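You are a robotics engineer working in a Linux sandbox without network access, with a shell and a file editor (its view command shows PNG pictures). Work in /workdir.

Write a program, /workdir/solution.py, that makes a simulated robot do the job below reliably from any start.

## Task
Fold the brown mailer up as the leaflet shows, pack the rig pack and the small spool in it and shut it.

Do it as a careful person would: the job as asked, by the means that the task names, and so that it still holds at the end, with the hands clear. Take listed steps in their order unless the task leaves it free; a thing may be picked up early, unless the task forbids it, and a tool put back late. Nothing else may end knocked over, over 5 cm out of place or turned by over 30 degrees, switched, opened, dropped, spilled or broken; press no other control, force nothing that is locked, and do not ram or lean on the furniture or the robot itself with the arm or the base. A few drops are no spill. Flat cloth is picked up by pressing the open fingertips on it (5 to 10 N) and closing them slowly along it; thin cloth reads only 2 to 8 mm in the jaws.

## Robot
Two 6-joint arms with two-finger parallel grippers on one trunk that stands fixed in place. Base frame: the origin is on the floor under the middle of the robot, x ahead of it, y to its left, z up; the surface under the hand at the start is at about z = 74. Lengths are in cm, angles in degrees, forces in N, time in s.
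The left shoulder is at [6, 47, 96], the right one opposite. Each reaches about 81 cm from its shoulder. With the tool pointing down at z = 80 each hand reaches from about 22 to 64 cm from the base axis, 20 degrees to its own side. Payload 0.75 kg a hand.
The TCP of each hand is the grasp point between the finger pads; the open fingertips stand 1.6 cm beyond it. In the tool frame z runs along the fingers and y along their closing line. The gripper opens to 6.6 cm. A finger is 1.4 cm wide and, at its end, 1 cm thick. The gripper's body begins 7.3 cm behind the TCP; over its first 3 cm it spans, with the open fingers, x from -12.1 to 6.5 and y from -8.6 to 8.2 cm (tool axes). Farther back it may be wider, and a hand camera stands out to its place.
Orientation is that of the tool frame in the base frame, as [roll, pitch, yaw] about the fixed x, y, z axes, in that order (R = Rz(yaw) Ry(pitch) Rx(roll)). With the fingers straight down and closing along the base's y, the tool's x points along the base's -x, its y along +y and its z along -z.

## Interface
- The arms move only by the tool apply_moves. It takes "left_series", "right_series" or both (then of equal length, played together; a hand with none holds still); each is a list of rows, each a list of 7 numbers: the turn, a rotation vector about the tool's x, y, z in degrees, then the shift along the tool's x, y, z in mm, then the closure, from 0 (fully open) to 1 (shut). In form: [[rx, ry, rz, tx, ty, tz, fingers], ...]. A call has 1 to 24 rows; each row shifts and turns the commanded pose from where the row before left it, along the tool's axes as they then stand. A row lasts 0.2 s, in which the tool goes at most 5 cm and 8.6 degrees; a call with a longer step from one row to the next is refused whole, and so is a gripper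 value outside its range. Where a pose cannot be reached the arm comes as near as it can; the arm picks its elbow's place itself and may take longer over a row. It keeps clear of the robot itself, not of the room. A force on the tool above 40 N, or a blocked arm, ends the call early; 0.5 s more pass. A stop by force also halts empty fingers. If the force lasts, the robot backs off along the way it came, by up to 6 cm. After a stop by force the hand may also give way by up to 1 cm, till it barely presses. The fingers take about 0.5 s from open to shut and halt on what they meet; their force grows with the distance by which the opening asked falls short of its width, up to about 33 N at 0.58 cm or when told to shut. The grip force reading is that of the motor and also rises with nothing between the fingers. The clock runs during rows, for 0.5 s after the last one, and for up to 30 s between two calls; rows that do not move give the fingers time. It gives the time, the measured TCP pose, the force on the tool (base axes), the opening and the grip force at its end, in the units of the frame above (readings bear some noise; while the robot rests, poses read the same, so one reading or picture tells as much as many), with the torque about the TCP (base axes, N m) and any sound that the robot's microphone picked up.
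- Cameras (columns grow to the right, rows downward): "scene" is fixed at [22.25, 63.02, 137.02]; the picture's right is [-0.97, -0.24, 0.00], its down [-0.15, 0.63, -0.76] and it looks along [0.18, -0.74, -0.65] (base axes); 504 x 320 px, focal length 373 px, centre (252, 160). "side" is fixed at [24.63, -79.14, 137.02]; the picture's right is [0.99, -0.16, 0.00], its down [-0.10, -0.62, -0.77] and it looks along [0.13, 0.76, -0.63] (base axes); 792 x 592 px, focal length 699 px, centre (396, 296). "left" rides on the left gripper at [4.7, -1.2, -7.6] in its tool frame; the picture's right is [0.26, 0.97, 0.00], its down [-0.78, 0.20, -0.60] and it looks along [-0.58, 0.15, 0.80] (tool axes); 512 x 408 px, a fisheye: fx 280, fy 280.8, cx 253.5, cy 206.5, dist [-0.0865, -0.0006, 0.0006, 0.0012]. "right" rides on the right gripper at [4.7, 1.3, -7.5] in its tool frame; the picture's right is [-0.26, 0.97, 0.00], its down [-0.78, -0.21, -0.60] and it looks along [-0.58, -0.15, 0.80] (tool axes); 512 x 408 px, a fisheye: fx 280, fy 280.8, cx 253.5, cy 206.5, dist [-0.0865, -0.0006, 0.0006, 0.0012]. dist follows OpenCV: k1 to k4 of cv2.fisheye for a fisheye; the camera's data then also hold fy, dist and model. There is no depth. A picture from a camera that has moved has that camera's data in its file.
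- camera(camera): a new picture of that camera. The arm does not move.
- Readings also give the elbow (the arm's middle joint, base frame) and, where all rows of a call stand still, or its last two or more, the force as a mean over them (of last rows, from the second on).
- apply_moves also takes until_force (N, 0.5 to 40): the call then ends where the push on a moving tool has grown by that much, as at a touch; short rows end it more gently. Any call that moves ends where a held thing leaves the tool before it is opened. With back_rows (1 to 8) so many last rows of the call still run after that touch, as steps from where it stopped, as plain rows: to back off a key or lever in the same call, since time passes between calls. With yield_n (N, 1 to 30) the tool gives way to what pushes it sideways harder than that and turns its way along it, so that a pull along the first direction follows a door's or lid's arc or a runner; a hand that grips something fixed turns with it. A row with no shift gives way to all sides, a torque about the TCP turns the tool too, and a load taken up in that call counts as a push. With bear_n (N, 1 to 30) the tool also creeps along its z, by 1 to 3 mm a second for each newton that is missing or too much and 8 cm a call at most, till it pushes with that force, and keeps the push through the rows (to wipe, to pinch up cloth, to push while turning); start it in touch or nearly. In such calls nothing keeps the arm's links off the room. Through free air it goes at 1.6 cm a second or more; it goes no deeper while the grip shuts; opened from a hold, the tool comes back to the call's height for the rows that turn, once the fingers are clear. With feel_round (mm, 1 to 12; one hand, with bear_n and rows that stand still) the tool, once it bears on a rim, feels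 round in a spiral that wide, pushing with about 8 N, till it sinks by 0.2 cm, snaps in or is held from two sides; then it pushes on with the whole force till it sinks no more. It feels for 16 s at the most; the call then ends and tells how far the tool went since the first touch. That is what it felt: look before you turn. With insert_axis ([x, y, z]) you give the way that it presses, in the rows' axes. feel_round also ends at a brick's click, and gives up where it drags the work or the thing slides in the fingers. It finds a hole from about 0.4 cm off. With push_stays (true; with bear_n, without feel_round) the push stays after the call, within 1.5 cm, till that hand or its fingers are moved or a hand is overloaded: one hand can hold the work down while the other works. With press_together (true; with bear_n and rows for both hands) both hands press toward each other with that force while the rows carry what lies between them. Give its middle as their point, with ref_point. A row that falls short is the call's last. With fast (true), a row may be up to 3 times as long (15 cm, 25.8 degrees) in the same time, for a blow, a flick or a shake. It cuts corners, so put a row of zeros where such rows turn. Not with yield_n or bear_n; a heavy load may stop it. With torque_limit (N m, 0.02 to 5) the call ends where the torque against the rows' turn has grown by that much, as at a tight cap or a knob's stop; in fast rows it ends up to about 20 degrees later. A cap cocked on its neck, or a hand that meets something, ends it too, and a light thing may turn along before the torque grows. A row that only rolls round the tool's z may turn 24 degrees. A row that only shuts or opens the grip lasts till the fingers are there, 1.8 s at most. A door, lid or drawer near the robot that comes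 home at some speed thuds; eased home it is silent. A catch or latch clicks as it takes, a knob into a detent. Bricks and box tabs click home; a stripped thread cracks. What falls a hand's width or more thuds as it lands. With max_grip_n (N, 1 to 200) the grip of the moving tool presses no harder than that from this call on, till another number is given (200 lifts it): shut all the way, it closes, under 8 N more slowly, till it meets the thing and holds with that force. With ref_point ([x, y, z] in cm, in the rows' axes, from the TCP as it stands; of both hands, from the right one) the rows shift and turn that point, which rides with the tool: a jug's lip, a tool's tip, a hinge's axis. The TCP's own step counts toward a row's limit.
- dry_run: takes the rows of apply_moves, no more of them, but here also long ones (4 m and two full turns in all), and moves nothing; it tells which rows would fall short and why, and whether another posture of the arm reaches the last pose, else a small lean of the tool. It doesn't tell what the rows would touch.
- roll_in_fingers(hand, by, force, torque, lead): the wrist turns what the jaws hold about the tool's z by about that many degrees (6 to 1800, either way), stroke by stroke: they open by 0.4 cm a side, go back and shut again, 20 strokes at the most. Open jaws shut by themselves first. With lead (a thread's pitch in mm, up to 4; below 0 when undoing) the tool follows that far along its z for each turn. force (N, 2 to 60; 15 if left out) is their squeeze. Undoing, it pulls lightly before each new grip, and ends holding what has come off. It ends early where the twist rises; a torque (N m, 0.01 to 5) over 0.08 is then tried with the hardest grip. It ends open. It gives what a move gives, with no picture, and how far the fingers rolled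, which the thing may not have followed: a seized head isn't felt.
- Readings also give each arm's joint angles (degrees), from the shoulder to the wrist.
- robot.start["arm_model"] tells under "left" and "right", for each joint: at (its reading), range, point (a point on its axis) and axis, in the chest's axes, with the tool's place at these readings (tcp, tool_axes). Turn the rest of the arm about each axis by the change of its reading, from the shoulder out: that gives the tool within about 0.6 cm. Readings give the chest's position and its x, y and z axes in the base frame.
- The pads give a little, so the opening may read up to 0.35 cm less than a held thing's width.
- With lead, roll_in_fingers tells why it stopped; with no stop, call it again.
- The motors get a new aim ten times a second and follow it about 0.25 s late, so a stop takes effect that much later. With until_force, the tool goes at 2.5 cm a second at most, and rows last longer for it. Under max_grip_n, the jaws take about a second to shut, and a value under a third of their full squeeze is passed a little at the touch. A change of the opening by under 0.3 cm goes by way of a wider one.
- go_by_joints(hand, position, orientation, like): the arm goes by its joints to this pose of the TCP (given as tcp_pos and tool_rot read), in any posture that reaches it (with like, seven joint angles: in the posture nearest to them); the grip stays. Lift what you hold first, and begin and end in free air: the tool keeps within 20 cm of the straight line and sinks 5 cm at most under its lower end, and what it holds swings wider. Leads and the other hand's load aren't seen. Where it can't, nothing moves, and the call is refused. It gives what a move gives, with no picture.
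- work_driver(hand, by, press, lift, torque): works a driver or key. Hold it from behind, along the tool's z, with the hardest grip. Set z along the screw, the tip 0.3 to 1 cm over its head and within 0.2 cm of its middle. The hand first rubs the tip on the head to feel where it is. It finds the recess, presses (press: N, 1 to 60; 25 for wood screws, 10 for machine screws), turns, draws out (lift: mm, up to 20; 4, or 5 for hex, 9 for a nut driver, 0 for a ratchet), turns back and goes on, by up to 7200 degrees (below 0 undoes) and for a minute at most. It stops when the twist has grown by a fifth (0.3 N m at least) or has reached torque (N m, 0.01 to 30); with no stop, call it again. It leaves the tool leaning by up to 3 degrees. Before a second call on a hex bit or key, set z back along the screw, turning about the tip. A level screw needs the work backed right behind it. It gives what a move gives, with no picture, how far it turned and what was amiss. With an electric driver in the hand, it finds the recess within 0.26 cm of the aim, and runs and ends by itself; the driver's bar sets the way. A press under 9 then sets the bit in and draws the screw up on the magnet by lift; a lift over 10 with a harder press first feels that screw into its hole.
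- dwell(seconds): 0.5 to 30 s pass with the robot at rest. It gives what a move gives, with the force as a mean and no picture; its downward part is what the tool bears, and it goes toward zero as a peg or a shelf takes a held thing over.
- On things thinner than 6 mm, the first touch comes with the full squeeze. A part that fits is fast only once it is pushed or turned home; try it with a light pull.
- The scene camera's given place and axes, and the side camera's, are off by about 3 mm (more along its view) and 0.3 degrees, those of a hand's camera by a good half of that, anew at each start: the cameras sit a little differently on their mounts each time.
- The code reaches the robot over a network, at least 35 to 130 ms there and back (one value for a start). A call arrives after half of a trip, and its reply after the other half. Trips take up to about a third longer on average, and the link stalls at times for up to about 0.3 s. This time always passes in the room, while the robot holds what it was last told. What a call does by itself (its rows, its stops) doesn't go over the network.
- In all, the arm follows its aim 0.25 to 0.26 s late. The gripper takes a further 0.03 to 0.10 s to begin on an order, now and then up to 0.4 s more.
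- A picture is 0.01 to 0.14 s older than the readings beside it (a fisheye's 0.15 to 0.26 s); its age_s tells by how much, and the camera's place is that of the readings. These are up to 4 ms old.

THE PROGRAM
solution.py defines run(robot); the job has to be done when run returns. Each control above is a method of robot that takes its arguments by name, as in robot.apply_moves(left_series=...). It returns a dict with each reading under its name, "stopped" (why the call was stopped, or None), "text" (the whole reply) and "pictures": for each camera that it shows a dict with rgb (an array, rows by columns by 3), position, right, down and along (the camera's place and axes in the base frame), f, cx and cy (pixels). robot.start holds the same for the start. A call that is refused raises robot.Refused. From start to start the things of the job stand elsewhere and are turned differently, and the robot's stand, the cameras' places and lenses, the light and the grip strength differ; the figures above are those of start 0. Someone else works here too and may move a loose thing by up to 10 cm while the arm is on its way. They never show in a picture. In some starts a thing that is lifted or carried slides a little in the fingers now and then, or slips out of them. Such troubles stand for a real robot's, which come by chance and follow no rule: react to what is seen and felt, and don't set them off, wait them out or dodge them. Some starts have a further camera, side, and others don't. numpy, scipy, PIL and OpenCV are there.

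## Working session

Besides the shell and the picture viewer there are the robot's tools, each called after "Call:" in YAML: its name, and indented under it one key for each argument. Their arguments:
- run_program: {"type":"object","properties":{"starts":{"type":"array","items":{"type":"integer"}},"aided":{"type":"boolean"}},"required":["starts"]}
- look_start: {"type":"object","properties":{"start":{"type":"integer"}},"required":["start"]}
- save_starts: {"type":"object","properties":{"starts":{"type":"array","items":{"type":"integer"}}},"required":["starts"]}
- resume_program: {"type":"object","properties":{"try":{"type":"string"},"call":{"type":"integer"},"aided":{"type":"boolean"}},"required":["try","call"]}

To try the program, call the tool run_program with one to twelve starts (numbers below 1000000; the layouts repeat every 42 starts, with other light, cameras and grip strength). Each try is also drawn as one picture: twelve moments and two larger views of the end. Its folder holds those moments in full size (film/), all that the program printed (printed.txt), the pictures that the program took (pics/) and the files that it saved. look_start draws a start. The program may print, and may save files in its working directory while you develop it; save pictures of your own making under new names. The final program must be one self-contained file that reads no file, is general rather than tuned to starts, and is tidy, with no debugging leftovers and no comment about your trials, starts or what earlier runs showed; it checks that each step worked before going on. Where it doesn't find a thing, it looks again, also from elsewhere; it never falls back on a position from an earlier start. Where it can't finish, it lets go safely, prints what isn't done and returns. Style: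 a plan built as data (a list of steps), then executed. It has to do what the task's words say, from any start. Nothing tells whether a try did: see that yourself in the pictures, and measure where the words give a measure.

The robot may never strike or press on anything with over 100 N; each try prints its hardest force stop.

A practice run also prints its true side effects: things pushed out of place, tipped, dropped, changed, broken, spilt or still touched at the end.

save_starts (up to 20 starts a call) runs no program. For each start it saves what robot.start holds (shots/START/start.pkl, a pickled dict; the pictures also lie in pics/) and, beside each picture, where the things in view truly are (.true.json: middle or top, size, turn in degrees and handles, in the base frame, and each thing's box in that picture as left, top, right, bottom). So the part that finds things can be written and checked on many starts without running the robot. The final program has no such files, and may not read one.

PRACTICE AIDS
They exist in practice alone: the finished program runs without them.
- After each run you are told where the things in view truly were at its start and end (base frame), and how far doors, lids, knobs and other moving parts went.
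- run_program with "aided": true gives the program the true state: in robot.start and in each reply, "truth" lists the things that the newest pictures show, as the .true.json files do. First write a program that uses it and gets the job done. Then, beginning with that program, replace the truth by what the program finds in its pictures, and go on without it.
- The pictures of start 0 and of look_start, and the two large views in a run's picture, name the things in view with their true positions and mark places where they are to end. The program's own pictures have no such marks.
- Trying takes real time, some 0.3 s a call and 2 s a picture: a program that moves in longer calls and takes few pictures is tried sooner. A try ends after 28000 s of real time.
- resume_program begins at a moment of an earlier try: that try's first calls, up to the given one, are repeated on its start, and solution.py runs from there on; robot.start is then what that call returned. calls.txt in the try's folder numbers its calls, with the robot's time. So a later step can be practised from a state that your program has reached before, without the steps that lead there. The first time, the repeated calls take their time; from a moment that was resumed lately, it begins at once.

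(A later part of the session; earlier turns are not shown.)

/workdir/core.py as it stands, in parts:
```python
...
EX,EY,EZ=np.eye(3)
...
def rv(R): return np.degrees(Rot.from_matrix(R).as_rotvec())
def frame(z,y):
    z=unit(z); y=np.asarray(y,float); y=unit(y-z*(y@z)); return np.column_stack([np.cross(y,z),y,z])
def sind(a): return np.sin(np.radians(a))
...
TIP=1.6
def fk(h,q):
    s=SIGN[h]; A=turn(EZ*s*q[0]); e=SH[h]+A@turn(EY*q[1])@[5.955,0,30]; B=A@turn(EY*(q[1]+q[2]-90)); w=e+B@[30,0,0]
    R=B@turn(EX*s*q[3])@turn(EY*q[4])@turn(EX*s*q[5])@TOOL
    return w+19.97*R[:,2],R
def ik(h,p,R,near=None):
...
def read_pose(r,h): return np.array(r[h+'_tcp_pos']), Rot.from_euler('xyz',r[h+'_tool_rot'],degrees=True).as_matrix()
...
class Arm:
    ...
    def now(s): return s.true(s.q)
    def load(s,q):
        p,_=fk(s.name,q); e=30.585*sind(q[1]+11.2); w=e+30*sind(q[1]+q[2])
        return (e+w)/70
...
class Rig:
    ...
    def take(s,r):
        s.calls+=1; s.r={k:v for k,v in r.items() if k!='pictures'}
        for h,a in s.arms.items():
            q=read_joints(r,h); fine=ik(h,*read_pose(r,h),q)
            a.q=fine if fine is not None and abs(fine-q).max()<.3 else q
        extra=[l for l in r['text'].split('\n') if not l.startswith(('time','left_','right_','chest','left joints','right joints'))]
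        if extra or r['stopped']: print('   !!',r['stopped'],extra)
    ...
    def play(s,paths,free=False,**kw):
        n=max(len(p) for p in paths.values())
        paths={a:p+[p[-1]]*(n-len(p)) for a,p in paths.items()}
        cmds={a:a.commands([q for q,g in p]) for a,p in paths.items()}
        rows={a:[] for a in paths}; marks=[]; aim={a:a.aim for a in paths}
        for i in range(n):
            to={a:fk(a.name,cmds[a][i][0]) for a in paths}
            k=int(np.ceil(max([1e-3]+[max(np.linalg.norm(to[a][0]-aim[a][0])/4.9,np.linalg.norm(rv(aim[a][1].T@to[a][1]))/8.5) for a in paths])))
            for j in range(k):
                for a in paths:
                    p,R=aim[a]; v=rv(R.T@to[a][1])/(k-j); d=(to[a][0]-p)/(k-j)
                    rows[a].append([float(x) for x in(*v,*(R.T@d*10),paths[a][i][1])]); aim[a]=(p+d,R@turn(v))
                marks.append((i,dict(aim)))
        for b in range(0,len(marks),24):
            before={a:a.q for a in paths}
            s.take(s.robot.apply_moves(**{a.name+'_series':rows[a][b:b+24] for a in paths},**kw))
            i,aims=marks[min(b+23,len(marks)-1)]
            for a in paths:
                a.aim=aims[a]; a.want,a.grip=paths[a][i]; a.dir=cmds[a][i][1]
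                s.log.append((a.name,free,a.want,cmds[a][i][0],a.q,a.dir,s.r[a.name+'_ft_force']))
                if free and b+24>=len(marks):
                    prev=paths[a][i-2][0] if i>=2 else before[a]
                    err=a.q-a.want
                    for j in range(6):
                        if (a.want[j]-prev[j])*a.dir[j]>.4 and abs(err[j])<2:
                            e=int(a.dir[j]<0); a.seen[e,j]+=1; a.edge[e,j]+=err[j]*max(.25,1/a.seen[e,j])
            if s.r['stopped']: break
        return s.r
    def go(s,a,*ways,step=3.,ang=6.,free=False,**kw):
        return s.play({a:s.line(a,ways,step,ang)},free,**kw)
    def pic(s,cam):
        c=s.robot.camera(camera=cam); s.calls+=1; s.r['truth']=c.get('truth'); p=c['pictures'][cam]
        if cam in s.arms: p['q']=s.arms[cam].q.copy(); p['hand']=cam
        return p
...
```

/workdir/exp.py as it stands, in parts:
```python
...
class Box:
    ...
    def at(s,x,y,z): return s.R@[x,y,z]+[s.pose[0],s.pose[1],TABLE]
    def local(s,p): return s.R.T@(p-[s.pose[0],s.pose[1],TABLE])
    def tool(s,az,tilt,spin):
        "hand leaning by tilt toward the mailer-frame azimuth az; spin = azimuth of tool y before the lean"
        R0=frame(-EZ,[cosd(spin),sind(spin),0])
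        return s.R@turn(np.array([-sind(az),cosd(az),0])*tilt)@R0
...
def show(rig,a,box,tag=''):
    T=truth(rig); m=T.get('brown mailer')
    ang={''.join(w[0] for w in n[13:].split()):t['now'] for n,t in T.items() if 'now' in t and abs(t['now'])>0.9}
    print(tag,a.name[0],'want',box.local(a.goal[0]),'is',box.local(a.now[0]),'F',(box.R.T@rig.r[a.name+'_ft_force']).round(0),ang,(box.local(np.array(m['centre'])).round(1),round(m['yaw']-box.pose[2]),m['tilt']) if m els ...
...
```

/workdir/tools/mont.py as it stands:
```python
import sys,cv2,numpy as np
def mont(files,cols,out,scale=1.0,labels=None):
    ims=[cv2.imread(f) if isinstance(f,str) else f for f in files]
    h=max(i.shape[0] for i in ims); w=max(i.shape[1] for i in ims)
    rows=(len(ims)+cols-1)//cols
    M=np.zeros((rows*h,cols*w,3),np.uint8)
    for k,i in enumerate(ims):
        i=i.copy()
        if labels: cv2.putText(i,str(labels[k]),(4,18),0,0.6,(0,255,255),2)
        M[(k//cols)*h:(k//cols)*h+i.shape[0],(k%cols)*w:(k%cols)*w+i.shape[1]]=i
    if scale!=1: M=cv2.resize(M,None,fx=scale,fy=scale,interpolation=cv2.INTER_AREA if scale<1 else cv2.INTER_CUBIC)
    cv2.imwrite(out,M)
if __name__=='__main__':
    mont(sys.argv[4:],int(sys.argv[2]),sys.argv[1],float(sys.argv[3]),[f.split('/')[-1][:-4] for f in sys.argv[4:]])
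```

Call:
run_program:
  starts: [0]
  aided: true

```text
start 0: the program ran to its end; ended at 68 s after 58 calls; force stops 1, the hardest at 47 N; side effects: post box is still touched; picture: runs/007_start0/film.png
truly, at the start (base frame, cm): brown mailer middle [35.6, 3.3, 74.1], turned -72.0 degrees; rig pack middle [41.0, -31.7, 75.7], turned -92.0 degrees; brown mailer inside top [36.0, 3.5, 74.3], turned -72.0 degrees; small spool middle [31.7, -31.4, 75.7], turned -92.0 degrees; brown mailer back wall middle [43.3, 5.8, 74.1], turned to -0.0 degrees (shut 90.0, open 0.0); brown mailer front wall middle [28.0, 0.9, 74.1], turned to 0.0 degrees (shut 90.0, open 0.0); brown mailer left outer wall middle [32.1, 14.5, 74.1], turned to -0.0 degrees (shut 90.0, open 0.0); blue beaded hook middle [41.2, -47.6, 75.6], turned -96.0 degrees; brown mailer left back ear middle [39.9, 16.0, 74.1], turned to 0.0 degrees (shut 90.0, open 0.0); brown mailer left front ear middle [24.8, 11.2, 74.1], turned to -0.0 degrees (shut 90.0, open 0.0); red beaded hook middle [50.9, -46.2, 75.6], turned -76.0 degrees; brown mailer left wall top middle [31.1, 17.6, 74.1], turned to -0.0 degrees (shut 90.0, open 0.0); yellow beaded hook middle [32.7, -45.8, 75.6], turned -82.0 degrees; brown mailer right outer wall middle [39.2, -7.9, 74.1], turned to -0.0 degrees (shut 90.0, open 0.0); order board middle [36.5, -31.6, 74.4], turned -92.0 degrees; brown mailer right back ear middle [46.4, -4.5, 74.1], turned to 0.0 degrees (shut 90.0, open 0.0)
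truly, at the end (base frame, cm): brown mailer middle [36.7, 4.6, 74.1], turned -73.0 degrees; rig pack middle [41.0, -31.7, 75.7], turned -92.0 degrees; brown mailer inside top [37.1, 4.7, 74.3], turned -73.0 degrees; small spool middle [31.7, -31.4, 75.7], turned -92.0 degrees; brown mailer right outer wall middle [40.1, -6.6, 74.2], turned to 0.0 degrees (shut 90.0, open 0.0); brown mailer left inner wall middle [31.3, 21.9, 74.2], turned to 0.0 degrees (shut 90.0, open 0.0); brown mailer left wall top middle [32.3, 18.9, 74.2], turned to -0.0 degrees (shut 90.0, open 0.0); brown mailer front wall middle [29.0, 2.3, 74.2], turned to 0.2 degrees (shut 90.0, open 0.0); brown mailer back wall middle [44.4, 7.0, 74.2], turned to 0.1 degrees (shut 90.0, open 0.0); brown mailer right front ear middle [32.3, -8.0, 74.2], turned to 0.2 degrees (shut 90.0, open 0.0); brown mailer right back ear middle [47.4, -3.3, 74.2], turned to 0.1 degrees (shut 90.0, open 0.0); brown mailer left outer wall middle [33.2, 15.8, 74.2], turned to 0.0 degrees (shut 90.0, open 0.0); brown mailer right wall top middle [41.1, -9.7, 74.2], turned to -0.0 degrees (shut 90.0, open 0.0); brown mailer left back ear middle [41.1, 17.2, 74.2], turned to 0.4 degrees (shut 90.0, open 0.0); brown mailer right inner wall middle [42.0, -12.7, 74.2], turned to -0.0 degrees (shut 90.0, open 0.0); brown mailer left front ear middle [26.0, 12.6, 74.2], turned to -0.0 degrees (shut 90.0, open 0.0)
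truly, parts that move: brown mailer back wall turns from 90 (shut) to 0 (open) degrees: -0 at the start, -0 to 0.2 on the way, 0.1 at the end; brown mailer front wall turns from 90 (shut) to 0 (open) degrees: 0 at the start, 0 to 0.2 on the way, 0.2 at the end; brown mailer left outer wall turns from 90 (shut) to 0 (open) degrees: -0 at the start, -0 to 0.8 on the way, 0 at the end; brown mailer left back ear turns from 90 (shut) to 0 (open) degrees: 0 at the start, 0 to 0.4 on the way, 0.4 at the end; brown mailer left front ear turns from 90 (shut) to 0 (open) degrees: -0 at the start, -0 to -0 on the way, -0 at the end; brown mailer left wall top turns from 90 (shut) to 0 (open) degrees: -0 at the start, -0.1 to -0 on the way, -0 at the end; brown mailer right outer wall turns from 90 (shut) to 0 (open) degrees: -0 at the start, -0 to 0.3 on the way, 0 at the end; brown mailer right back ear turns from 90 (shut) to 0 (open) degrees: 0 at the start, 0 to 0.1 on the way, 0.1 at the end
1]), -1, 0)
   !! None ['stops so far: 1, the hardest at 47 N']
up l want [-19.97   2.     0.78] is [-20.45   1.81   0.89] F [-0.  0. -2.] {} (array([-0.9,  1.4,  0.1]), -1, 0)
   !! None ['stops so far: 1, the hardest at 47 N']
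up l want [-19.92   2.     1.37] is [-20.11   1.99   2.33] F [-1. -0. -1.] {} (array([-0.9,  1.4,  0.1]), -1, 0)
   !! None ['stops so far: 1, the hardest at 47 N']
up l want [-19.83   2.     1.95] is [-20.19   1.81   2.31] F [-1.  0. -2.] {} (array([-0.9,  1.4,  0.1]), -1, 0)
   !! None ['stops so far: 1, the hardest at 47 N']
up l want [-19.62   2.     2.9 ] is [-19.94   1.9    3.73] F [-1. -1. -2.] {} (array([-0.9,  1.4,  0.1]), -1, 0)
   !! None ['stops so far: 1, the hardest at 47 N']
up l want [-19.32   2.     3.83] is [-20.05   1.61   3.82] F [-1.  0. -2.] {} (array([-0.9,  1.4,  0.1]), -1, 0)
   !! None ['stops so far: 1, the hardest at 47 N']
up l want [-18.5   2.    5.6] is [-19.     2.01   6.44] F [-0. -1. -2.] {} (array([-0.9,  1.4,  0.1]), -1, 0)
............................................................................................................................................................................................................................................................................................................................................................................................................................................................................................................................................................................................................................................................................................................................................................................................................................................................................................................................................................................................................................................................................................................................................................................................................................................................................................................................................................................................................................................................................................................................................................
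```

```bash
cd /workdir; cat > last.sh <<'E'
#!/bin/bash
d=$(ls -d /workdir/runs/* | tail -1); echo $d; grep -v '^\.\.\.\.' $d/printed.txt | cut -c1-${1:-220}
E
chmod +x last.sh; ./last.sh
```

```text
/workdir/runs/007_start0
189 [-0.01 -0.01  0.    0.03 -0.04  0.03]
 l want [-8. -4.  9.] is [-8.6  -4.05  8.22] F [0. 0. 0.] {} (array([0. , 0. , 0.1]), 0, 0)
195 [ 0.03 -0.01  0.02  0.23 -0.24 -0.31]
 l want [-5. -6. 14.] is [-5.32 -6.   13.45] F [-3. -1. -0.] {} (array([0. , 0. , 0.1]), 0, 0)
200 [-0.02 -0.02 -0.07 -0.23  0.13  0.45]
 l want [-12.  -2.  11.] is [-12.    -2.17  10.81] F [0. 0. 1.] {} (array([0. , 0. , 0.1]), 0, 0)
147 [-0.05 -0.   -0.01  0.05 -0.23 -0.02]
 l want [-10.  -5.  12.] is [-10.38  -5.05  11.4 ] F [ 3.  1. -1.] {} (array([0. , 0. , 0.1]), 0, 0)
129 [-0.04  0.04 -0.06  0.    0.58  0.43]
 l want [-12.  -3.  15.] is [-11.99  -2.99  14.79] F [ 1. -1. -2.] {} (array([0. , 0. , 0.1]), 0, 0)
202 [ 0.04 -0.02 -0.03 -0.2  -0.1   0.54]
[-0.33  0.07 -0.06 -1.46 -0.6   0.98 -0.86 -0.37  0.03 -0.02 -0.06 -0.01] 
 [[ 0.   -0.01  0.07  0.28 -0.03  0.02]
 [ 0.01 -0.04  0.09  0.49 -0.37 -0.83]
 [-0.04 -0.02 -0.09 -0.26  0.    0.23]
 [-0.01 -0.02  0.04  0.19 -0.33 -0.23]
 [-0.03  0.07 -0.05  0.06  0.6   0.33]
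 [ 0.04 -0.02 -0.03 -0.2  -0.1   0.54]] 
 [[-0.27 -0.13 -0.29 -0.63 -0.28 -0.43]
 [ 0.21  1.9   0.84  0.48  0.35  0.32]]
212 [-0.   -0.03 -0.02  0.11 -0.02  0.03]
 r want [ 8. -4.  9.] is [ 8.24 -4.41  8.01] F [0. 1. 1.] {} (array([0. , 0. , 0.1]), 0, 0)
211 [ 0.04  0.   -0.   -0.13 -0.11  0.11]
 r want [ 5. -6. 14.] is [ 5.09 -6.15 13.2 ] F [ 1. -1. -0.] {} (array([0. , 0. , 0.1]), 0, 0)
168 [-0.01 -0.   -0.05  0.1  -0.02  0.12]
 r want [12. -2. 11.] is [12.31 -2.07 10.27] F [ 1. -3.  0.] {} (array([0. , 0. , 0.1]), 0, 0)
192 [ 0.02  0.03  0.01  0.19  0.19 -0.35]
 r want [10. -5. 12.] is [10.22 -5.17 11.48] F [-1.  3. -1.] {} (array([0. , 0. , 0.1]), 0, 0)
171 [-0.01  0.   -0.01  0.07  0.31 -0.31]
 r want [12. -3. 15.] is [11.98 -3.24 14.65] F [-1.  3. -1.] {} (array([0. , 0. , 0.1]), 0, 0)
177 [ 0.07 -0.02 -0.03  0.24  0.03 -0.04]
[-0.54 -0.17  0.44  2.55 -1.48 -3.85 -0.07 -0.58  0.05  0.06  0.02 -0.07] 
 [[-0.04 -0.09  0.03 -0.12 -0.03  0.01]
 [-0.01 -0.01  0.   -0.18 -0.16  0.38]
 [-0.03 -0.   -0.04  0.06 -0.15  0.28]
 [ 0.03  0.03  0.01  0.14  0.14 -0.27]
 [-0.    0.02  0.    0.03  0.32 -0.3 ]
 [ 0.07 -0.02 -0.03  0.24  0.03 -0.04]] 
 [[-0.18 -0.08 -0.23 -0.5  -0.36 -0.31]
 [ 0.18  2.21  0.75  0.25  0.3   0.24]]
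CHECKPOINT s0 call 26
 r want [4. 0. 4.] is [ 4.15 -0.02  3.55] F [ 2. -3. -0.] {} (array([0. , 0. , 0.1]), 0, 0)
press r want [4. 0. 2.] is [ 4.   -0.18  1.62] F [0. 1. 0.] {} (array([0. , 0. , 0.1]), 0, 0)
press r want [4. 0. 1.] is [ 3.99 -0.2   0.74] F [2. 0. 5.] {} (array([0. , 0. , 0.1]), 0, 0)
press r want [4.  0.  0.5] is [ 3.91 -0.11  0.69] F [ 2. -2.  9.] {} (array([-0.1,  0.1,  0.1]), -1, 0)
press r want [4. 0. 0.] is [3.75 0.15 0.68] F [ 5. -6. 11.] {} (array([-0.3,  0.3,  0.1]), -1, 0)
press r want [ 4.   0.  -0.5] is [3.57 0.39 0.64] F [ 3. -5. 13.] {} (array([-0.4,  0.6,  0.1]), 0, 0)
press r want [ 4.  0. -1.] is [3.56 0.4  0.56] F [ 4. -5. 19.] {} (array([-0.4,  0.6,  0.1]), 0, 0)
press r want [ 4.  0. -2.] is [3.26 0.86 0.53] F [ 7. -9. 22.] {} (array([-0.7,  1.1,  0.1]), -1, 0)
press r want [ 4.  0. -3.] is [3.11 1.08 0.5 ] F [ 9. -9. 35.] {} (array([-0.9,  1.2,  0.1]), -1, 0)
 l want [-23.   2.   4.] is [-23.15   1.95   3.84] F [-1.  0.  1.] {} (array([-0.9,  1.2,  0.1]), -1, 0)
down l want [-23.   2.   2.] is [-23.12   1.95   1.75] F [-0.  0.  2.] {} (array([-0.9,  1.2,  0.1]), -1, 0)
down l want [-23.   2.   1.] is [-22.87   2.17   0.92] F [-2. -2.  0.] {} (array([-0.9,  1.2,  0.1]), -1, 0)
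down l want [-23.    2.    0.5] is [-23.02   2.08   0.39] F [-0.  1.  2.] {} (array([-0.9,  1.2,  0.1]), -1, 0)
down l want [-23.   2.   0.] is [-22.99   2.07   0.35] F [-13.  -6.  24.] {} (array([-1. ,  1.3,  0.1]), -1, 0)
   !! stopped in row 1 (left hand): the force on the tool passed its limit at 47 N (the readings are from after the stop); the commanded pose is now the measured one ['stops so far: 1, the hardest at 47 N', 'stopped in r
down l want [-23.    2.   -0.5] is [-22.61   2.17   0.68] F [-0.  0.  0.] {} (array([-0.9,  1.4,  0.1]), -1, 0)
CHECKPOINT s0b call 42
   !! None ['stops so far: 1, the hardest at 47 N']
in l want [-22.    2.   -0.3] is [-22.33   2.12   0.66] F [-2. -1.  1.] {} (array([-0.9,  1.4,  0.1]), -1, 0)
   !! None ['stops so far: 1, the hardest at 47 N']
in l want [-21.5   2.   -0.3] is [-21.68   2.09   0.72] F [-2. -2.  1.] {} (array([-0.9,  1.4,  0.1]), -1, 0)
   !! None ['stops so far: 1, the hardest at 47 N']
in l want [-21.    2.   -0.3] is [-21.09   2.07   0.77] F [-1. -1.  2.] {} (array([-1. ,  1.4,  0.1]), -1, 0)
   !! None ['stops so far: 1, the hardest at 47 N']
in l want [-20.7   2.   -0.3] is [-20.83   1.91   0.77] F [-2. -1.  2.] {} (array([-1. ,  1.4,  0.1]), -1, 0)
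   !! None ['stops so far: 1, the hardest at 47 N']
in l want [-20.4   2.   -0.3] is [-20.64   2.11   0.74] F [-3. -2.  4.] {} (array([-0.9,  1.4,  0.1]), -1, 0)
   !! None ['stops so far: 1, the hardest at 47 N']
in l want [-20.    2.   -0.3] is [-20.21   2.06   0.79] F [-2. -1.  1.] {} (array([-0.9,  1.4,  0.1]), -1, 0)
   !! None ['stops so far: 1, the hardest at 47 N']
up l want [-19.99   2.     0.39] is [-20.38   1.91   0.76] F [2. 1. 0.] {} (array([-0.9,  1.4,  0.1]), -1, 0)
   !! None ['stops so far: 1, the hardest at 47 N']
up l want [-19.97   2.     0.78] is [-20.45   1.81   0.89] F [-0.  0. -2.] {} (array([-0.9,  1.4,  0.1]), -1, 0)
   !! None ['stops so far: 1, the hardest at 47 N']
up l want [-19.92   2.     1.37] is [-20.11   1.99   2.33] F [-1. -0. -1.] {} (array([-0.9,  1.4,  0.1]), -1, 0)
   !! None ['stops so far: 1, the hardest at 47 N']
up l want [-19.83   2.     1.95] is [-20.19   1.81   2.31] F [-1.  0. -2.] {} (array([-0.9,  1.4,  0.1]), -1, 0)
   !! None ['stops so far: 1, the hardest at 47 N']
up l want [-19.62   2.     2.9 ] is [-19.94   1.9    3.73] F [-1. -1. -2.] {} (array([-0.9,  1.4,  0.1]), -1, 0)
   !! None ['stops so far: 1, the hardest at 47 N']
up l want [-19.32   2.     3.83] is [-20.05   1.61   3.82] F [-1.  0. -2.] {} (array([-0.9,  1.4,  0.1]), -1, 0)
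   !! None ['stops so far: 1, the hardest at 47 N']
up l want [-18.5   2.    5.6] is [-19.     2.01   6.44] F [-0. -1. -2.] {} (array([-0.9,  1.4,  0.1]), -1, 0)
```

```bash
cd /workdir; grep -m1 STOP runs/007*/printed.txt; grep -m1 'stopped in row' runs/007*/printed.txt
python3 - <<'E'
import re
s=open('core.py').read()
s=s.replace("'chest','left joints','right joints'))]","'chest','left joints','right joints','stops so far'))]")
s=s.replace("""            if s.r['stopped']: break
""","""            if s.r['stopped']:
                for a in paths: a.aim=read_pose(s.r,a.name); a.want=a.q.copy()
                break
""")
s+='''
def jacobian(h,q):
    p,R=fk(h,q); J=np.zeros((6,6))
    for j in range(6):
        e=np.zeros(6); e[j]=.01; p1,R1=fk(h,q+e); J[:,j]=np.r_[p1-p,rv(R1@R.T)]/.01
    return J
'''
open('core.py','w').write(s)
E
cat > solution.py <<'E'
import sys; sys.path.insert(0,'/workdir')
from exp import *
def run(robot):
    rig,kw=load(robot,'s0'); box=kw['box']; L,R=rig.L,rig.R
    D=[]
    def raw(a,q):
        p,Rm=a.aim; p1,R1=fk(a.name,q)
        rig.take(robot.apply_moves(**{a.name+'_series':[[float(x) for x in(*rv(Rm.T@R1),*(Rm.T@(p1-p)*10),1)],[0,0,0,0,0,0,1],[0,0,0,0,0,0,1]]})); a.aim=(p1,R1)
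        if rig.r['stopped']: a.aim=read_pose(rig.r,a.name)
        D.append((a.name,q,a.q,np.array(rig.r[a.name+'_mean force']),np.array(rig.r[a.name+'_torque']),np.array(rig.r[a.name+'_ft_force'])))
    for a,x,y,az in((R,20,-10,0),(L,-20,14,180)):
        rig.go(a,(box.at(x,y,8),box.tool(az,25,180),1),(box.at(x,y,1.2),),free=True); show(rig,a,box)
        for z in(.8,.5,.3): rig.go(a,(box.at(x,y,z),)); show(rig,a,box)
        q0=ik(a.name,*a.aim,a.q); J=jacobian(a.name,a.q)[:3]*180/np.pi/100
        kp=np.array([100,265,227,30,37,30])*np.pi/180
        for F in([0,0,-4],[0,0,-8],[0,0,-12],[0,0,-16],[4,0,-16],[-4,0,-16],[0,4,-16],[0,-4,-16],[0,0,-16],[0,0,-12],[0,0,-8],[0,0,-4],[0,0,0],[0,0,4],[0,0,8],[0,0,12],[0,0,16]):
            raw(a,q0+J.T@F/kp); print(F,box.local(a.now[0]),D[-1][3],D[-1][4],'e',D[-1][1]-D[-1][2],'tau',-(jacobian(a.name,a.q).T@np.r_[D[-1][3]*180/np.pi/100,D[-1][4]]))
        a.want=a.q; rig.go(a,(box.at(x,y,15),))
    pickle.dump(D,open('D.pkl','wb'))
    print('.'*1500)
E
```

```text
   !! stopped in row 1 (left hand): the force on the tool passed its limit at 47 N (the readings are from after the stop); the commanded pose is now the measured one ['stops so far: 1, the hardest at 47 N', 'stopped in row 1 (left hand): the force on the tool passed its limit at 47 N (the readings are from after the stop); the commanded pose is now the measured one']
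```

Call:
resume_program:
  try: "007_start0"
  call: 26
  aided: true

```text
start 0: the program ran to its end; ended at 96 s after 44 calls; force stops 0; side effects: none; picture: runs/008_start0/film.png
truly, at the start (base frame, cm): brown mailer middle [35.6, 3.3, 74.1], turned -72.0 degrees; rig pack middle [41.0, -31.7, 75.7], turned -92.0 degrees; brown mailer inside top [36.0, 3.5, 74.3], turned -72.0 degrees; small spool middle [31.7, -31.4, 75.7], turned -92.0 degrees; brown mailer back wall middle [43.3, 5.8, 74.1], turned to -0.0 degrees (shut 90.0, open 0.0); brown mailer front wall middle [28.0, 0.9, 74.1], turned to 0.0 degrees (shut 90.0, open 0.0); brown mailer left outer wall middle [32.1, 14.5, 74.1], turned to -0.0 degrees (shut 90.0, open 0.0); blue beaded hook middle [41.2, -47.6, 75.6], turned -96.0 degrees; brown mailer left back ear middle [39.9, 16.0, 74.1], turned to 0.0 degrees (shut 90.0, open 0.0); brown mailer left front ear middle [24.8, 11.2, 74.1], turned to -0.0 degrees (shut 90.0, open 0.0); red beaded hook middle [50.9, -46.2, 75.6], turned -76.0 degrees; brown mailer left wall top middle [31.1, 17.6, 74.1], turned to -0.0 degrees (shut 90.0, open 0.0); yellow beaded hook middle [32.7, -45.8, 75.6], turned -82.0 degrees; brown mailer right outer wall middle [39.2, -7.9, 74.1], turned to -0.0 degrees (shut 90.0, open 0.0); order board middle [36.5, -31.6, 74.4], turned -92.0 degrees; brown mailer right back ear middle [46.4, -4.5, 74.1], turned to 0.0 degrees (shut 90.0, open 0.0)
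truly, at the end (base frame, cm): brown mailer middle [35.6, 3.3, 74.1], turned -72.0 degrees; rig pack middle [41.0, -31.7, 75.7], turned -92.0 degrees; brown mailer inside top [36.0, 3.5, 74.3], turned -72.0 degrees; small spool middle [31.7, -31.4, 75.7], turned -92.0 degrees; brown mailer left lid wing middle [47.9, 17.5, 74.1], turned to 0.0 degrees (shut 90.0, open 0.0); brown mailer right front ear middle [31.3, -9.3, 74.1], turned to -0.0 degrees (shut 90.0, open 0.0); brown mailer right inner wall middle [41.1, -14.0, 74.1], turned to -0.0 degrees (shut 90.0, open 0.0); brown mailer left back ear middle [39.9, 16.0, 74.1], turned to 0.0 degrees (shut 90.0, open 0.0); brown mailer right wall top middle [40.1, -11.0, 74.1], turned to -0.0 degrees (shut 90.0, open 0.0); order board middle [36.5, -31.6, 74.4], turned -92.0 degrees; brown mailer right outer wall middle [39.2, -7.9, 74.1], turned to -0.0 degrees (shut 90.0, open 0.0); brown mailer left inner wall middle [30.1, 20.6, 74.1], turned to -0.0 degrees (shut 90.0, open 0.0); brown mailer left wall top middle [31.1, 17.6, 74.1], turned to -0.0 degrees (shut 90.0, open 0.0); brown mailer left outer wall middle [32.1, 14.5, 74.1], turned to -0.0 degrees (shut 90.0, open 0.0); brown mailer lid middle [50.8, 8.1, 74.1], turned to -0.0 degrees (shut 90.0, open 0.0); brown mailer right back ear middle [46.4, -4.5, 74.1], turned to 0.0 degrees (shut 90.0, open 0.0)
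truly, parts that move: brown mailer back wall turns from 90 (shut) to 0 (open) degrees: -0 at the start, -0 to -0 on the way, -0 at the end; brown mailer front wall turns from 90 (shut) to 0 (open) degrees: 0 at the start, 0 to 0 on the way, 0 at the end; brown mailer left outer wall turns from 90 (shut) to 0 (open) degrees: -0 at the start, -0 to -0 on the way, -0 at the end; brown mailer left back ear turns from 90 (shut) to 0 (open) degrees: 0 at the start, 0 to 0 on the way, 0 at the end; brown mailer left front ear turns from 90 (shut) to 0 (open) degrees: -0 at the start, -0 to -0 on the way, -0 at the end; brown mailer left wall top turns from 90 (shut) to 0 (open) degrees: -0 at the start, -0 to -0 on the way, -0 at the end; brown mailer right outer wall turns from 90 (shut) to 0 (open) degrees: -0 at the start, -0 to -0 on the way, -0 at the end; brown mailer right back ear turns from 90 (shut) to 0 (open) degrees: 0 at the start, 0 to 0 on the way, 0 at the end
0.35  0.13 -0.46 -0.05] tau [ 0.79  6.46 -0.54  0.14 -1.47 -0.07]
[0, 0, -4] [-20.02  14.08   0.36] [-9.73  7.13 16.98] [ 0.15  0.22 -0.06] e [ 0.28  0.47 -0.48  0.8  -0.48 -0.48] tau [ 0.67  4.5  -1.57  0.32 -1.53 -0.02]
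[0, 0, 0] [-20.01  14.09   0.36] [-11.28   8.78  14.55] [0.23 0.1  0.03] e [ 0.28  0.1  -0.67  1.11 -0.4  -0.72] tau [ 1.07  3.18 -2.85  0.58 -1.46 -0.04]
[0, 0, 4] [-19.71  14.17   0.46] [-1.81  0.79  1.28] [-0.06  0.09 -0.08] e [ 0.15 -0.33 -0.65  0.51 -0.3  -0.37] tau [-0.15  0.08 -0.63  0.1  -0.41  0.03]
[0, 0, 8] [-19.58  14.27   0.54] [-1.73  0.54  0.45] [-0.01  0.07 -0.06] e [ 0.14 -0.7  -0.77  0.23 -0.14 -0.04] tau [-0.21 -0.24 -0.74  0.12 -0.35  0.02]
[0, 0, 12] [-19.41  14.37   0.64] [-1.79  0.64 -0.03] [ 0.04 -0.03 -0.03] e [ 0.13 -1.05 -0.86 -0.22 -0.01 -0.01] tau [-0.15 -0.37 -0.8   0.17 -0.23  0.05]
[0, 0, 16] [-19.21  14.56   0.8 ] [-0.63  0.61 -0.6 ] [ 0.01  0.   -0.01] e [ 0.1  -1.38 -0.75 -0.11  0.06  0.  ] tau [ 0.09 -0.41 -0.47  0.11 -0.05  0.01]
............................................................................................................................................................................................................................................................................................................................................................................................................................................................................................................................................................................................................................................................................................................................................................................................................................................................................................................................................................................................................................................................................................................................................................................................................................................................................................................................................................................................................................................................................................................................................................
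```

```bash
cd /workdir; ./last.sh
```

```text
/workdir/runs/008_start0
 r want [ 20.  -10.    1.2] is [ 20.09 -10.07   1.01] F [0. 1. 1.] {} (array([0. , 0. , 0.1]), 0, 0)
 r want [ 20.  -10.    0.8] is [ 20.02 -10.07   0.62] F [0. 1. 1.] {} (array([0. , 0. , 0.1]), 0, 0)
 r want [ 20.  -10.    0.5] is [19.95 -9.87  0.43] F [ 0. -1.  1.] {} (array([0. , 0. , 0.1]), 0, 0)
 r want [ 20.  -10.    0.3] is [19.96 -9.82  0.38] F [3. 2. 9.] {} (array([0. , 0. , 0.1]), 0, 0)
[0, 0, -4] [19.96 -9.82  0.38] [ 2.69  1.02 12.92] [0.01 0.07 0.12] e [ 0.21  0.42  0.39 -0.38 -0.26  0.14] tau [ 0.37  5.37  3.46 -0.61 -0.04  0.08]
[0, 0, -8] [19.97 -9.82  0.38] [ 2.75  2.51 17.18] [-0.03  0.08  0.13] e [ 0.13  0.82  0.45 -0.72 -0.22  0.18] tau [-0.01  7.12  4.59 -0.92 -0.19  0.08]
[0, 0, -12] [19.94 -9.83  0.37] [ 1.88  0.79 21.78] [-0.05  0.12  0.11] e [ 0.05  1.17  0.54 -1.2  -0.28  0.3 ] tau [ 0.21  8.46  4.63 -0.94 -0.53  0.05]
[0, 0, -16] [19.94 -9.85  0.37] [ 3.    4.06 23.62] [0.02 0.1  0.03] e [ 0.    1.52  0.71 -1.35 -0.45  0.11] tau [-0.24  9.78  6.24 -1.45 -0.34 -0.01]
[4, 0, -16] [19.95 -9.82  0.34] [-6.14  2.87 28.37] [0.05 0.37 0.02] e [-0.86  1.44  0.35 -0.71 -1.32 -0.5 ] tau [-2.5   9.72  3.36 -1.53 -2.48 -0.12]
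[-4, 0, -16] [19.93 -9.86  0.39] [10.95  3.08 22.54] [-0.05 -0.1  -0.03] e [ 0.53  1.8   0.92 -1.44  1.04  0.32] tau [ 2.32 10.69  8.77 -1.34  1.5   0.  ]
[0, 4, -16] [19.93 -9.84  0.38] [ 3.11 -3.25 22.01] [-0.15  0.09  0.07] e [ 0.47  1.55  0.27 -0.66 -0.03  0.45] tau [ 1.65  8.25  4.07 -0.52 -0.19  0.01]
[0, -4, -16] [19.95 -9.85  0.37] [ 1.42 10.03 23.37] [ 0.17  0.   -0.05] e [-0.74  1.73  0.84 -1.99 -0.17  0.16] tau [-2.16 10.3   7.33 -2.13 -0.53 -0.02]
[0, 0, -16] [19.94 -9.84  0.37] [ 1.06  4.31 22.02] [ 0.03 -0.05 -0.02] e [-0.2   1.64  0.61 -1.03 -0.07 -0.13] tau [-0.8   9.02  5.48 -1.38 -0.47  0.01]
[0, 0, -12] [19.93 -9.84  0.38] [ 0.38  1.79 20.03] [0.01 0.01 0.  ] e [-0.24  1.31  0.53 -0.39  0.05 -0.52] tau [-0.36  7.81  4.18 -1.02 -0.58 -0.  ]
[0, 0, -8] [19.93 -9.84  0.38] [ 0.9   2.36 14.51] [-0.02 -0.1   0.  ] e [-0.12  0.93  0.37 -0.35  0.1  -0.19] tau [-0.36  5.95  3.59 -0.82 -0.22  0.04]
[0, 0, -4] [19.93 -9.85  0.38] [ 0.69  0.71 10.2 ] [-0.04 -0.07  0.08] e [ 0.06  0.5   0.27 -0.39 -0.01  0.2 ] tau [-0.07  4.06  2.28 -0.41 -0.18  0.09]
[0, 0, 0] [19.93 -9.84  0.38] [ 1.05 -0.74  8.26] [-0.05 -0.09  0.01] e [ 0.05  0.19  0.05 -0.11  0.26  0.16] tau [ 0.48  3.24  1.71 -0.23  0.01  0.04]
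[0, 0, 4] [19.91 -9.98  0.38] [-0.37 -0.28  2.08] [-0.03 -0.11 -0.06] e [ 0.18 -0.24 -0.03  0.26 -0.15 -0.01] tau [ 0.03  0.76  0.24 -0.06 -0.02 -0.02]
[0, 0, 8] [19.89 -9.97  0.39] [-0.87 -0.65  0.22] [-0.02 -0.09 -0.04] e [ 0.21 -0.57 -0.2   0.43  0.03  0.14] tau [-0.04 -0.08 -0.37  0.07 -0.08 -0.  ]
[0, 0, 12] [ 19.76 -10.01   0.47] [-1.5  -0.85  0.19] [-0.05 -0.07  0.  ] e [ 0.18 -0.88 -0.33  0.38 -0.04 -0.22] tau [-0.2  -0.25 -0.69  0.14 -0.23  0.02]
[0, 0, 16] [19.68 -9.96  0.53] [-0.42 -0.39 -0.32] [-0.01 -0.05  0.01] e [ 0.19 -1.2  -0.42  0.48  0.04 -0.08] tau [-0.03 -0.2  -0.27  0.09 -0.02  0.03]
 l want [-20.   14.    1.2] is [-19.97  13.7    0.92] F [1. 1. 1.] {} (array([0. , 0. , 0.1]), 0, 0)
 l want [-20.   14.    0.8] is [-19.91  14.13   0.77] F [-2. -2.  1.] {} (array([0. , 0. , 0.1]), 0, 0)
 l want [-20.   14.    0.5] is [-20.09  14.06   0.41] F [-0. -0.  1.] {} (array([0. , 0. , 0.1]), 0, 0)
 l want [-20.   14.    0.3] is [-20.06  14.07   0.38] F [-10. -10.  12.] {} (array([0. , 0. , 0.1]), 0, 0)
[0, 0, -4] [-20.03  14.06   0.37] [-7.6   5.64 12.44] [0.12 0.12 0.04] e [ 0.25  0.54 -0.59  0.69 -0.36 -0.57] tau [ 0.64  3.21 -1.36  0.23 -1.09 -0.07]
[0, 0, -8] [-20.03  14.08   0.36] [-8.02  5.95 19.75] [ 0.03  0.12 -0.09] e [ 0.2   0.89 -0.34  0.64 -0.38 -0.7 ] tau [ 0.54  6.18  0.02  0.04 -1.33  0.04]
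[0, 0, -12] [-20.03  14.07   0.36] [-7.09  5.01 19.61] [0.19 0.05 0.06] e [ 0.27  1.22 -0.11  0.14 -0.6  -0.5 ] tau [ 0.52  6.37  0.51 -0.08 -1.06 -0.05]
[0, 0, -16] [-20.04  14.09   0.35] [-5.88  4.5  23.04] [0.07 0.21 0.  ] e [ 0.27  1.54  0.2   0.16 -0.75 -0.72] tau [ 0.51  7.95  1.69 -0.34 -1.14 -0.08]
[4, 0, -16] [-20.03  14.1    0.34] [-13.02   3.47  25.98] [ 0.04  0.33 -0.06] e [-0.26  1.38 -0.21  0.66 -1.74 -0.93] tau [-1.34  7.77 -0.56 -0.25 -2.68 -0.08]
[-4, 0, -16] [-20.04  14.07   0.36] [-0.66  5.64 23.18] [ 0.14 -0.04  0.14] e [ 0.77  1.72  0.57 -0.37  0.29 -0.37] tau [ 2.11  9.14  3.92 -0.5   0.17 -0.09]
[0, 4, -16] [-20.04  14.09   0.34] [-7.7  -0.85 26.94] [-0.02  0.32  0.06] e [-0.54  1.62  0.15 -1.11 -1.11  0.2 ] tau [-1.78  9.48  2.43 -0.92 -2.1  -0.19]
[0, -4, -16] [-20.02  14.08   0.35] [-5.07 10.9  29.35] [ 0.19  0.19 -0.06] e [ 1.14  1.52 -0.11  0.03 -0.03  0.14] tau [ 2.99 10.3   2.49 -0.04 -0.49 -0.  ]
[0, 0, -16] [-20.03  14.09   0.35] [-7.99  6.06 26.08] [0.18 0.09 0.08] e [ 0.3   1.58  0.02 -0.53 -0.57  0.15] tau [ 0.76  8.79  1.35 -0.25 -1.25 -0.09]
[0, 0, -12] [-20.02  14.09   0.35] [-5.55  4.89 25.12] [ 0.05  0.19 -0.13] e [ 0.25  1.22 -0.15  0.05 -0.47 -0.17] tau [ 0.59  8.88  2.25 -0.3  -1.12  0.05]
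[0, 0, -8] [-20.02  14.09   0.35] [-9.61  7.18 21.72] [0.27 0.21 0.02] e [ 0.31  0.83 -0.35  0.13 -0.46 -0.05] tau [ 0.79  6.46 -0.54  0.14 -1.47 -0.07]
[0, 0, -4] [-20.02  14.08   0.36] [-9.73  7.13 16.98] [ 0.15  0.22 -0.06] e [ 0.28  0.47 -0.48  0.8  -0.48 -0.48] tau [ 0.67  4.5  -1.57  0.32 -1.53 -0.02]
[0, 0, 0] [-20.01  14.09   0.36] [-11.28   8.78  14.55] [0.23 0.1  0.03] e [ 0.28  0.1  -0.67  1.11 -0.4  -0.72] tau [ 1.07  3.18 -2.85  0.58 -1.46 -0.04]
[0, 0, 4] [-19.71  14.17   0.46] [-1.81  0.79  1.28] [-0.06  0.09 -0.08] e [ 0.15 -0.33 -0.65  0.51 -0.3  -0.37] tau [-0.15  0.08 -0.63  0.1  -0.41  0.03]
[0, 0, 8] [-19.58  14.27   0.54] [-1.73  0.54  0.45] [-0.01  0.07 -0.06] e [ 0.14 -0.7  -0.77  0.23 -0.14 -0.04] tau [-0.21 -0.24 -0.74  0.12 -0.35  0.02]
[0, 0, 12] [-19.41  14.37   0.64] [-1.79  0.64 -0.03] [ 0.04 -0.03 -0.03] e [ 0.13 -1.05 -0.86 -0.22 -0.01 -0.01] tau [-0.15 -0.37 -0.8   0.17 -0.23  0.05]
[0, 0, 16] [-19.21  14.56   0.8 ] [-0.63  0.61 -0.6 ] [ 0.01  0.   -0.01] e [ 0.1  -1.38 -0.75 -0.11  0.06  0.  ] tau [ 0.09 -0.41 -0.47  0.11 -0.05  0.01]
```

```bash
cd /workdir
cat > solution.py <<'E'
import sys; sys.path.insert(0,'/workdir')
from exp import *
def run(robot):
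    rig,kw=load(robot,'s0'); box=kw['box']; L,R=rig.L,rig.R
    a=R; x,y=20,-9
    rig.go(L,([35,25,95],frame(-EZ,EY),1))
    for az,tilt,spin,g in((0,0,180,1),(0,12,180,1),(0,25,180,1),(0,37,180,1),(0,20,270,1),(0,38,270,1),(0,20,90,1),(0,30,90,1),(0,25,180,0),(0,40,180,0),(0,50,180,0)):
        Rt=box.tool(az,tilt,spin); off=3.3*sind(tilt)*(1-g)
        try: rig.go(a,(box.at(x,y,5+off),Rt,g),(box.at(x,y,1.2+off),),free=True)
        except RuntimeError as e: print(e); continue
        for z in np.arange(.9,-.5,-.2):
            rig.go(a,(box.at(x,y,z+off),))
            if rig.r['right_ft_force'][2]>6: break
        print(az,tilt,spin,g,'z',(box.local(a.now[0])[2]-off).round(2),rig.r['right_ft_force'],'tilt',np.degrees(np.arccos(-a.now[1][2,2])).round(1))
        rig.go(a,(box.at(x,y,5+off),))
    rig.go(R,([30,-12,90],frame([0,.8,-.6],[1,0,0]),0))
    rig.go(L,([28,8,80],frame([0,-.1,-1],[1,0,0]),1)); rig.pic('right')
    rig.go(L,([28,2,80],None,1)); rig.pic('right')
    rig.go(L,([28,2,80],None,.6),(None,),(None,)); rig.pic('right')
    rig.go(L,([28,2,80],frame([0,-.1,-1],[0,1,0]),1)); rig.pic('right'); rig.pic('side')
    print('.'*1500)
E
```

```text
(no output)
```

Call:
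resume_program:
  try: "007_start0"
  call: 26
  aided: true

```text
start 0: the program ran to its end; ended at 139 s after 81 calls; force stops 0; side effects: none; picture: runs/009_start0/film.png
truly, at the start (base frame, cm): brown mailer middle [35.6, 3.3, 74.1], turned -72.0 degrees; rig pack middle [41.0, -31.7, 75.7], turned -92.0 degrees; brown mailer inside top [36.0, 3.5, 74.3], turned -72.0 degrees; small spool middle [31.7, -31.4, 75.7], turned -92.0 degrees; brown mailer back wall middle [43.3, 5.8, 74.1], turned to -0.0 degrees (shut 90.0, open 0.0); brown mailer front wall middle [28.0, 0.9, 74.1], turned to 0.0 degrees (shut 90.0, open 0.0); brown mailer left outer wall middle [32.1, 14.5, 74.1], turned to -0.0 degrees (shut 90.0, open 0.0); blue beaded hook middle [41.2, -47.6, 75.6], turned -96.0 degrees; brown mailer left back ear middle [39.9, 16.0, 74.1], turned to 0.0 degrees (shut 90.0, open 0.0); brown mailer left front ear middle [24.8, 11.2, 74.1], turned to -0.0 degrees (shut 90.0, open 0.0); red beaded hook middle [50.9, -46.2, 75.6], turned -76.0 degrees; brown mailer left wall top middle [31.1, 17.6, 74.1], turned to -0.0 degrees (shut 90.0, open 0.0); yellow beaded hook middle [32.7, -45.8, 75.6], turned -82.0 degrees; brown mailer right outer wall middle [39.2, -7.9, 74.1], turned to -0.0 degrees (shut 90.0, open 0.0); order board middle [36.5, -31.6, 74.4], turned -92.0 degrees; brown mailer right back ear middle [46.4, -4.5, 74.1], turned to 0.0 degrees (shut 90.0, open 0.0)
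truly, at the end (base frame, cm): brown mailer middle [35.6, 3.3, 74.1], turned -72.0 degrees; rig pack middle [41.0, -31.7, 75.7], turned -92.0 degrees; brown mailer inside top [36.0, 3.5, 74.3], turned -72.0 degrees; small spool middle [31.7, -31.4, 75.7], turned -92.0 degrees; brown mailer front wall middle [28.0, 0.9, 74.1], turned to 0.0 degrees (shut 90.0, open 0.0); brown mailer left front ear middle [24.8, 11.2, 74.1], turned to -0.0 degrees (shut 90.0, open 0.0); brown mailer right front ear middle [31.3, -9.3, 74.1], turned to -0.0 degrees (shut 90.0, open 0.0); brown mailer left outer wall middle [32.1, 14.5, 74.1], turned to -0.0 degrees (shut 90.0, open 0.0); brown mailer right outer wall middle [39.2, -7.9, 74.1], turned to -0.0 degrees (shut 90.0, open 0.0); brown mailer left wall top middle [31.1, 17.6, 74.1], turned to -0.0 degrees (shut 90.0, open 0.0); brown mailer back wall middle [43.3, 5.8, 74.1], turned to -0.0 degrees (shut 90.0, open 0.0); brown mailer left back ear middle [39.9, 16.0, 74.1], turned to 0.0 degrees (shut 90.0, open 0.0); brown mailer right wall top middle [40.1, -11.0, 74.1], turned to -0.0 degrees (shut 90.0, open 0.0); brown mailer left inner wall middle [30.1, 20.6, 74.1], turned to -0.0 degrees (shut 90.0, open 0.0); brown mailer right inner wall middle [41.1, -14.0, 74.1], turned to -0.0 degrees (shut 90.0, open 0.0); brown mailer right back ear middle [46.4, -4.5, 74.1], turned to 0.0 degrees (shut 90.0, open 0.0)
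truly, parts that move: brown mailer back wall turns from 90 (shut) to 0 (open) degrees: -0 at the start, -0 to -0 on the way, -0 at the end; brown mailer front wall turns from 90 (shut) to 0 (open) degrees: 0 at the start, 0 to 0 on the way, 0 at the end; brown mailer left outer wall turns from 90 (shut) to 0 (open) degrees: -0 at the start, -0 to -0 on the way, -0 at the end; brown mailer left back ear turns from 90 (shut) to 0 (open) degrees: 0 at the start, 0 to 0 on the way, 0 at the end; brown mailer left front ear turns from 90 (shut) to 0 (open) degrees: -0 at the start, -0 to -0 on the way, -0 at the end; brown mailer left wall top turns from 90 (shut) to 0 (open) degrees: -0 at the start, -0 to -0 on the way, -0 at the end; brown mailer right outer wall turns from 90 (shut) to 0 (open) degrees: -0 at the start, -0 to -0 on the way, -0 at the end; brown mailer right back ear turns from 90 (shut) to 0 (open) degrees: 0 at the start, 0 to 0 on the way, 0 at the end
0 0 180 1 z 0.03 [-6.9, -7.0, 8.1] tilt 0.4
0 12 180 1 z 0.17 [-0.7, -3.5, 8.7] tilt 11.9
0 25 180 1 z 0.37 [1.8, -1.3, 6.6] tilt 25.1
0 37 180 1 z 0.49 [-7.8, -7.4, 11.1] tilt 37.0
0 20 270 1 z 0.25 [-2.4, -3.4, 8.9] tilt 20.0
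0 38 270 1 z 0.43 [-5.8, -5.6, 9.4] tilt 38.0
0 20 90 1 z 0.28 [-0.1, -1.0, 8.4] tilt 20.1
0 30 90 1 z 0.35 [-7.2, -8.8, 13.3] tilt 30.1
0 25 180 0 z 0.43 [-2.2, -2.1, 8.2] tilt 25.2
0 40 180 0 z 0.59 [-8.2, -9.0, 14.3] tilt 40.0
0 50 180 0 z 0.71 [-2.2, -5.6, 10.3] tilt 50.1
............................................................................................................................................................................................................................................................................................................................................................................................................................................................................................................................................................................................................................................................................................................................................................................................................................................................................................................................................................................................................................................................................................................................................................................................................................................................................................................................................................................................................................................................................................................................................................
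```

```bash
cd /workdir; ./last.sh; d=$(ls -d runs/* | tail -1); python3 tools/mont.py view/a.png 2 1.8 $(ls $d/pics/*right.png | tail -4)
```

```text
/workdir/runs/009_start0
0 0 180 1 z 0.03 [-6.9, -7.0, 8.1] tilt 0.4
0 12 180 1 z 0.17 [-0.7, -3.5, 8.7] tilt 11.9
0 25 180 1 z 0.37 [1.8, -1.3, 6.6] tilt 25.1
0 37 180 1 z 0.49 [-7.8, -7.4, 11.1] tilt 37.0
0 20 270 1 z 0.25 [-2.4, -3.4, 8.9] tilt 20.0
0 38 270 1 z 0.43 [-5.8, -5.6, 9.4] tilt 38.0
0 20 90 1 z 0.28 [-0.1, -1.0, 8.4] tilt 20.1
0 30 90 1 z 0.35 [-7.2, -8.8, 13.3] tilt 30.1
0 25 180 0 z 0.43 [-2.2, -2.1, 8.2] tilt 25.2
0 40 180 0 z 0.59 [-8.2, -9.0, 14.3] tilt 40.0
0 50 180 0 z 0.71 [-2.2, -5.6, 10.3] tilt 50.1
```

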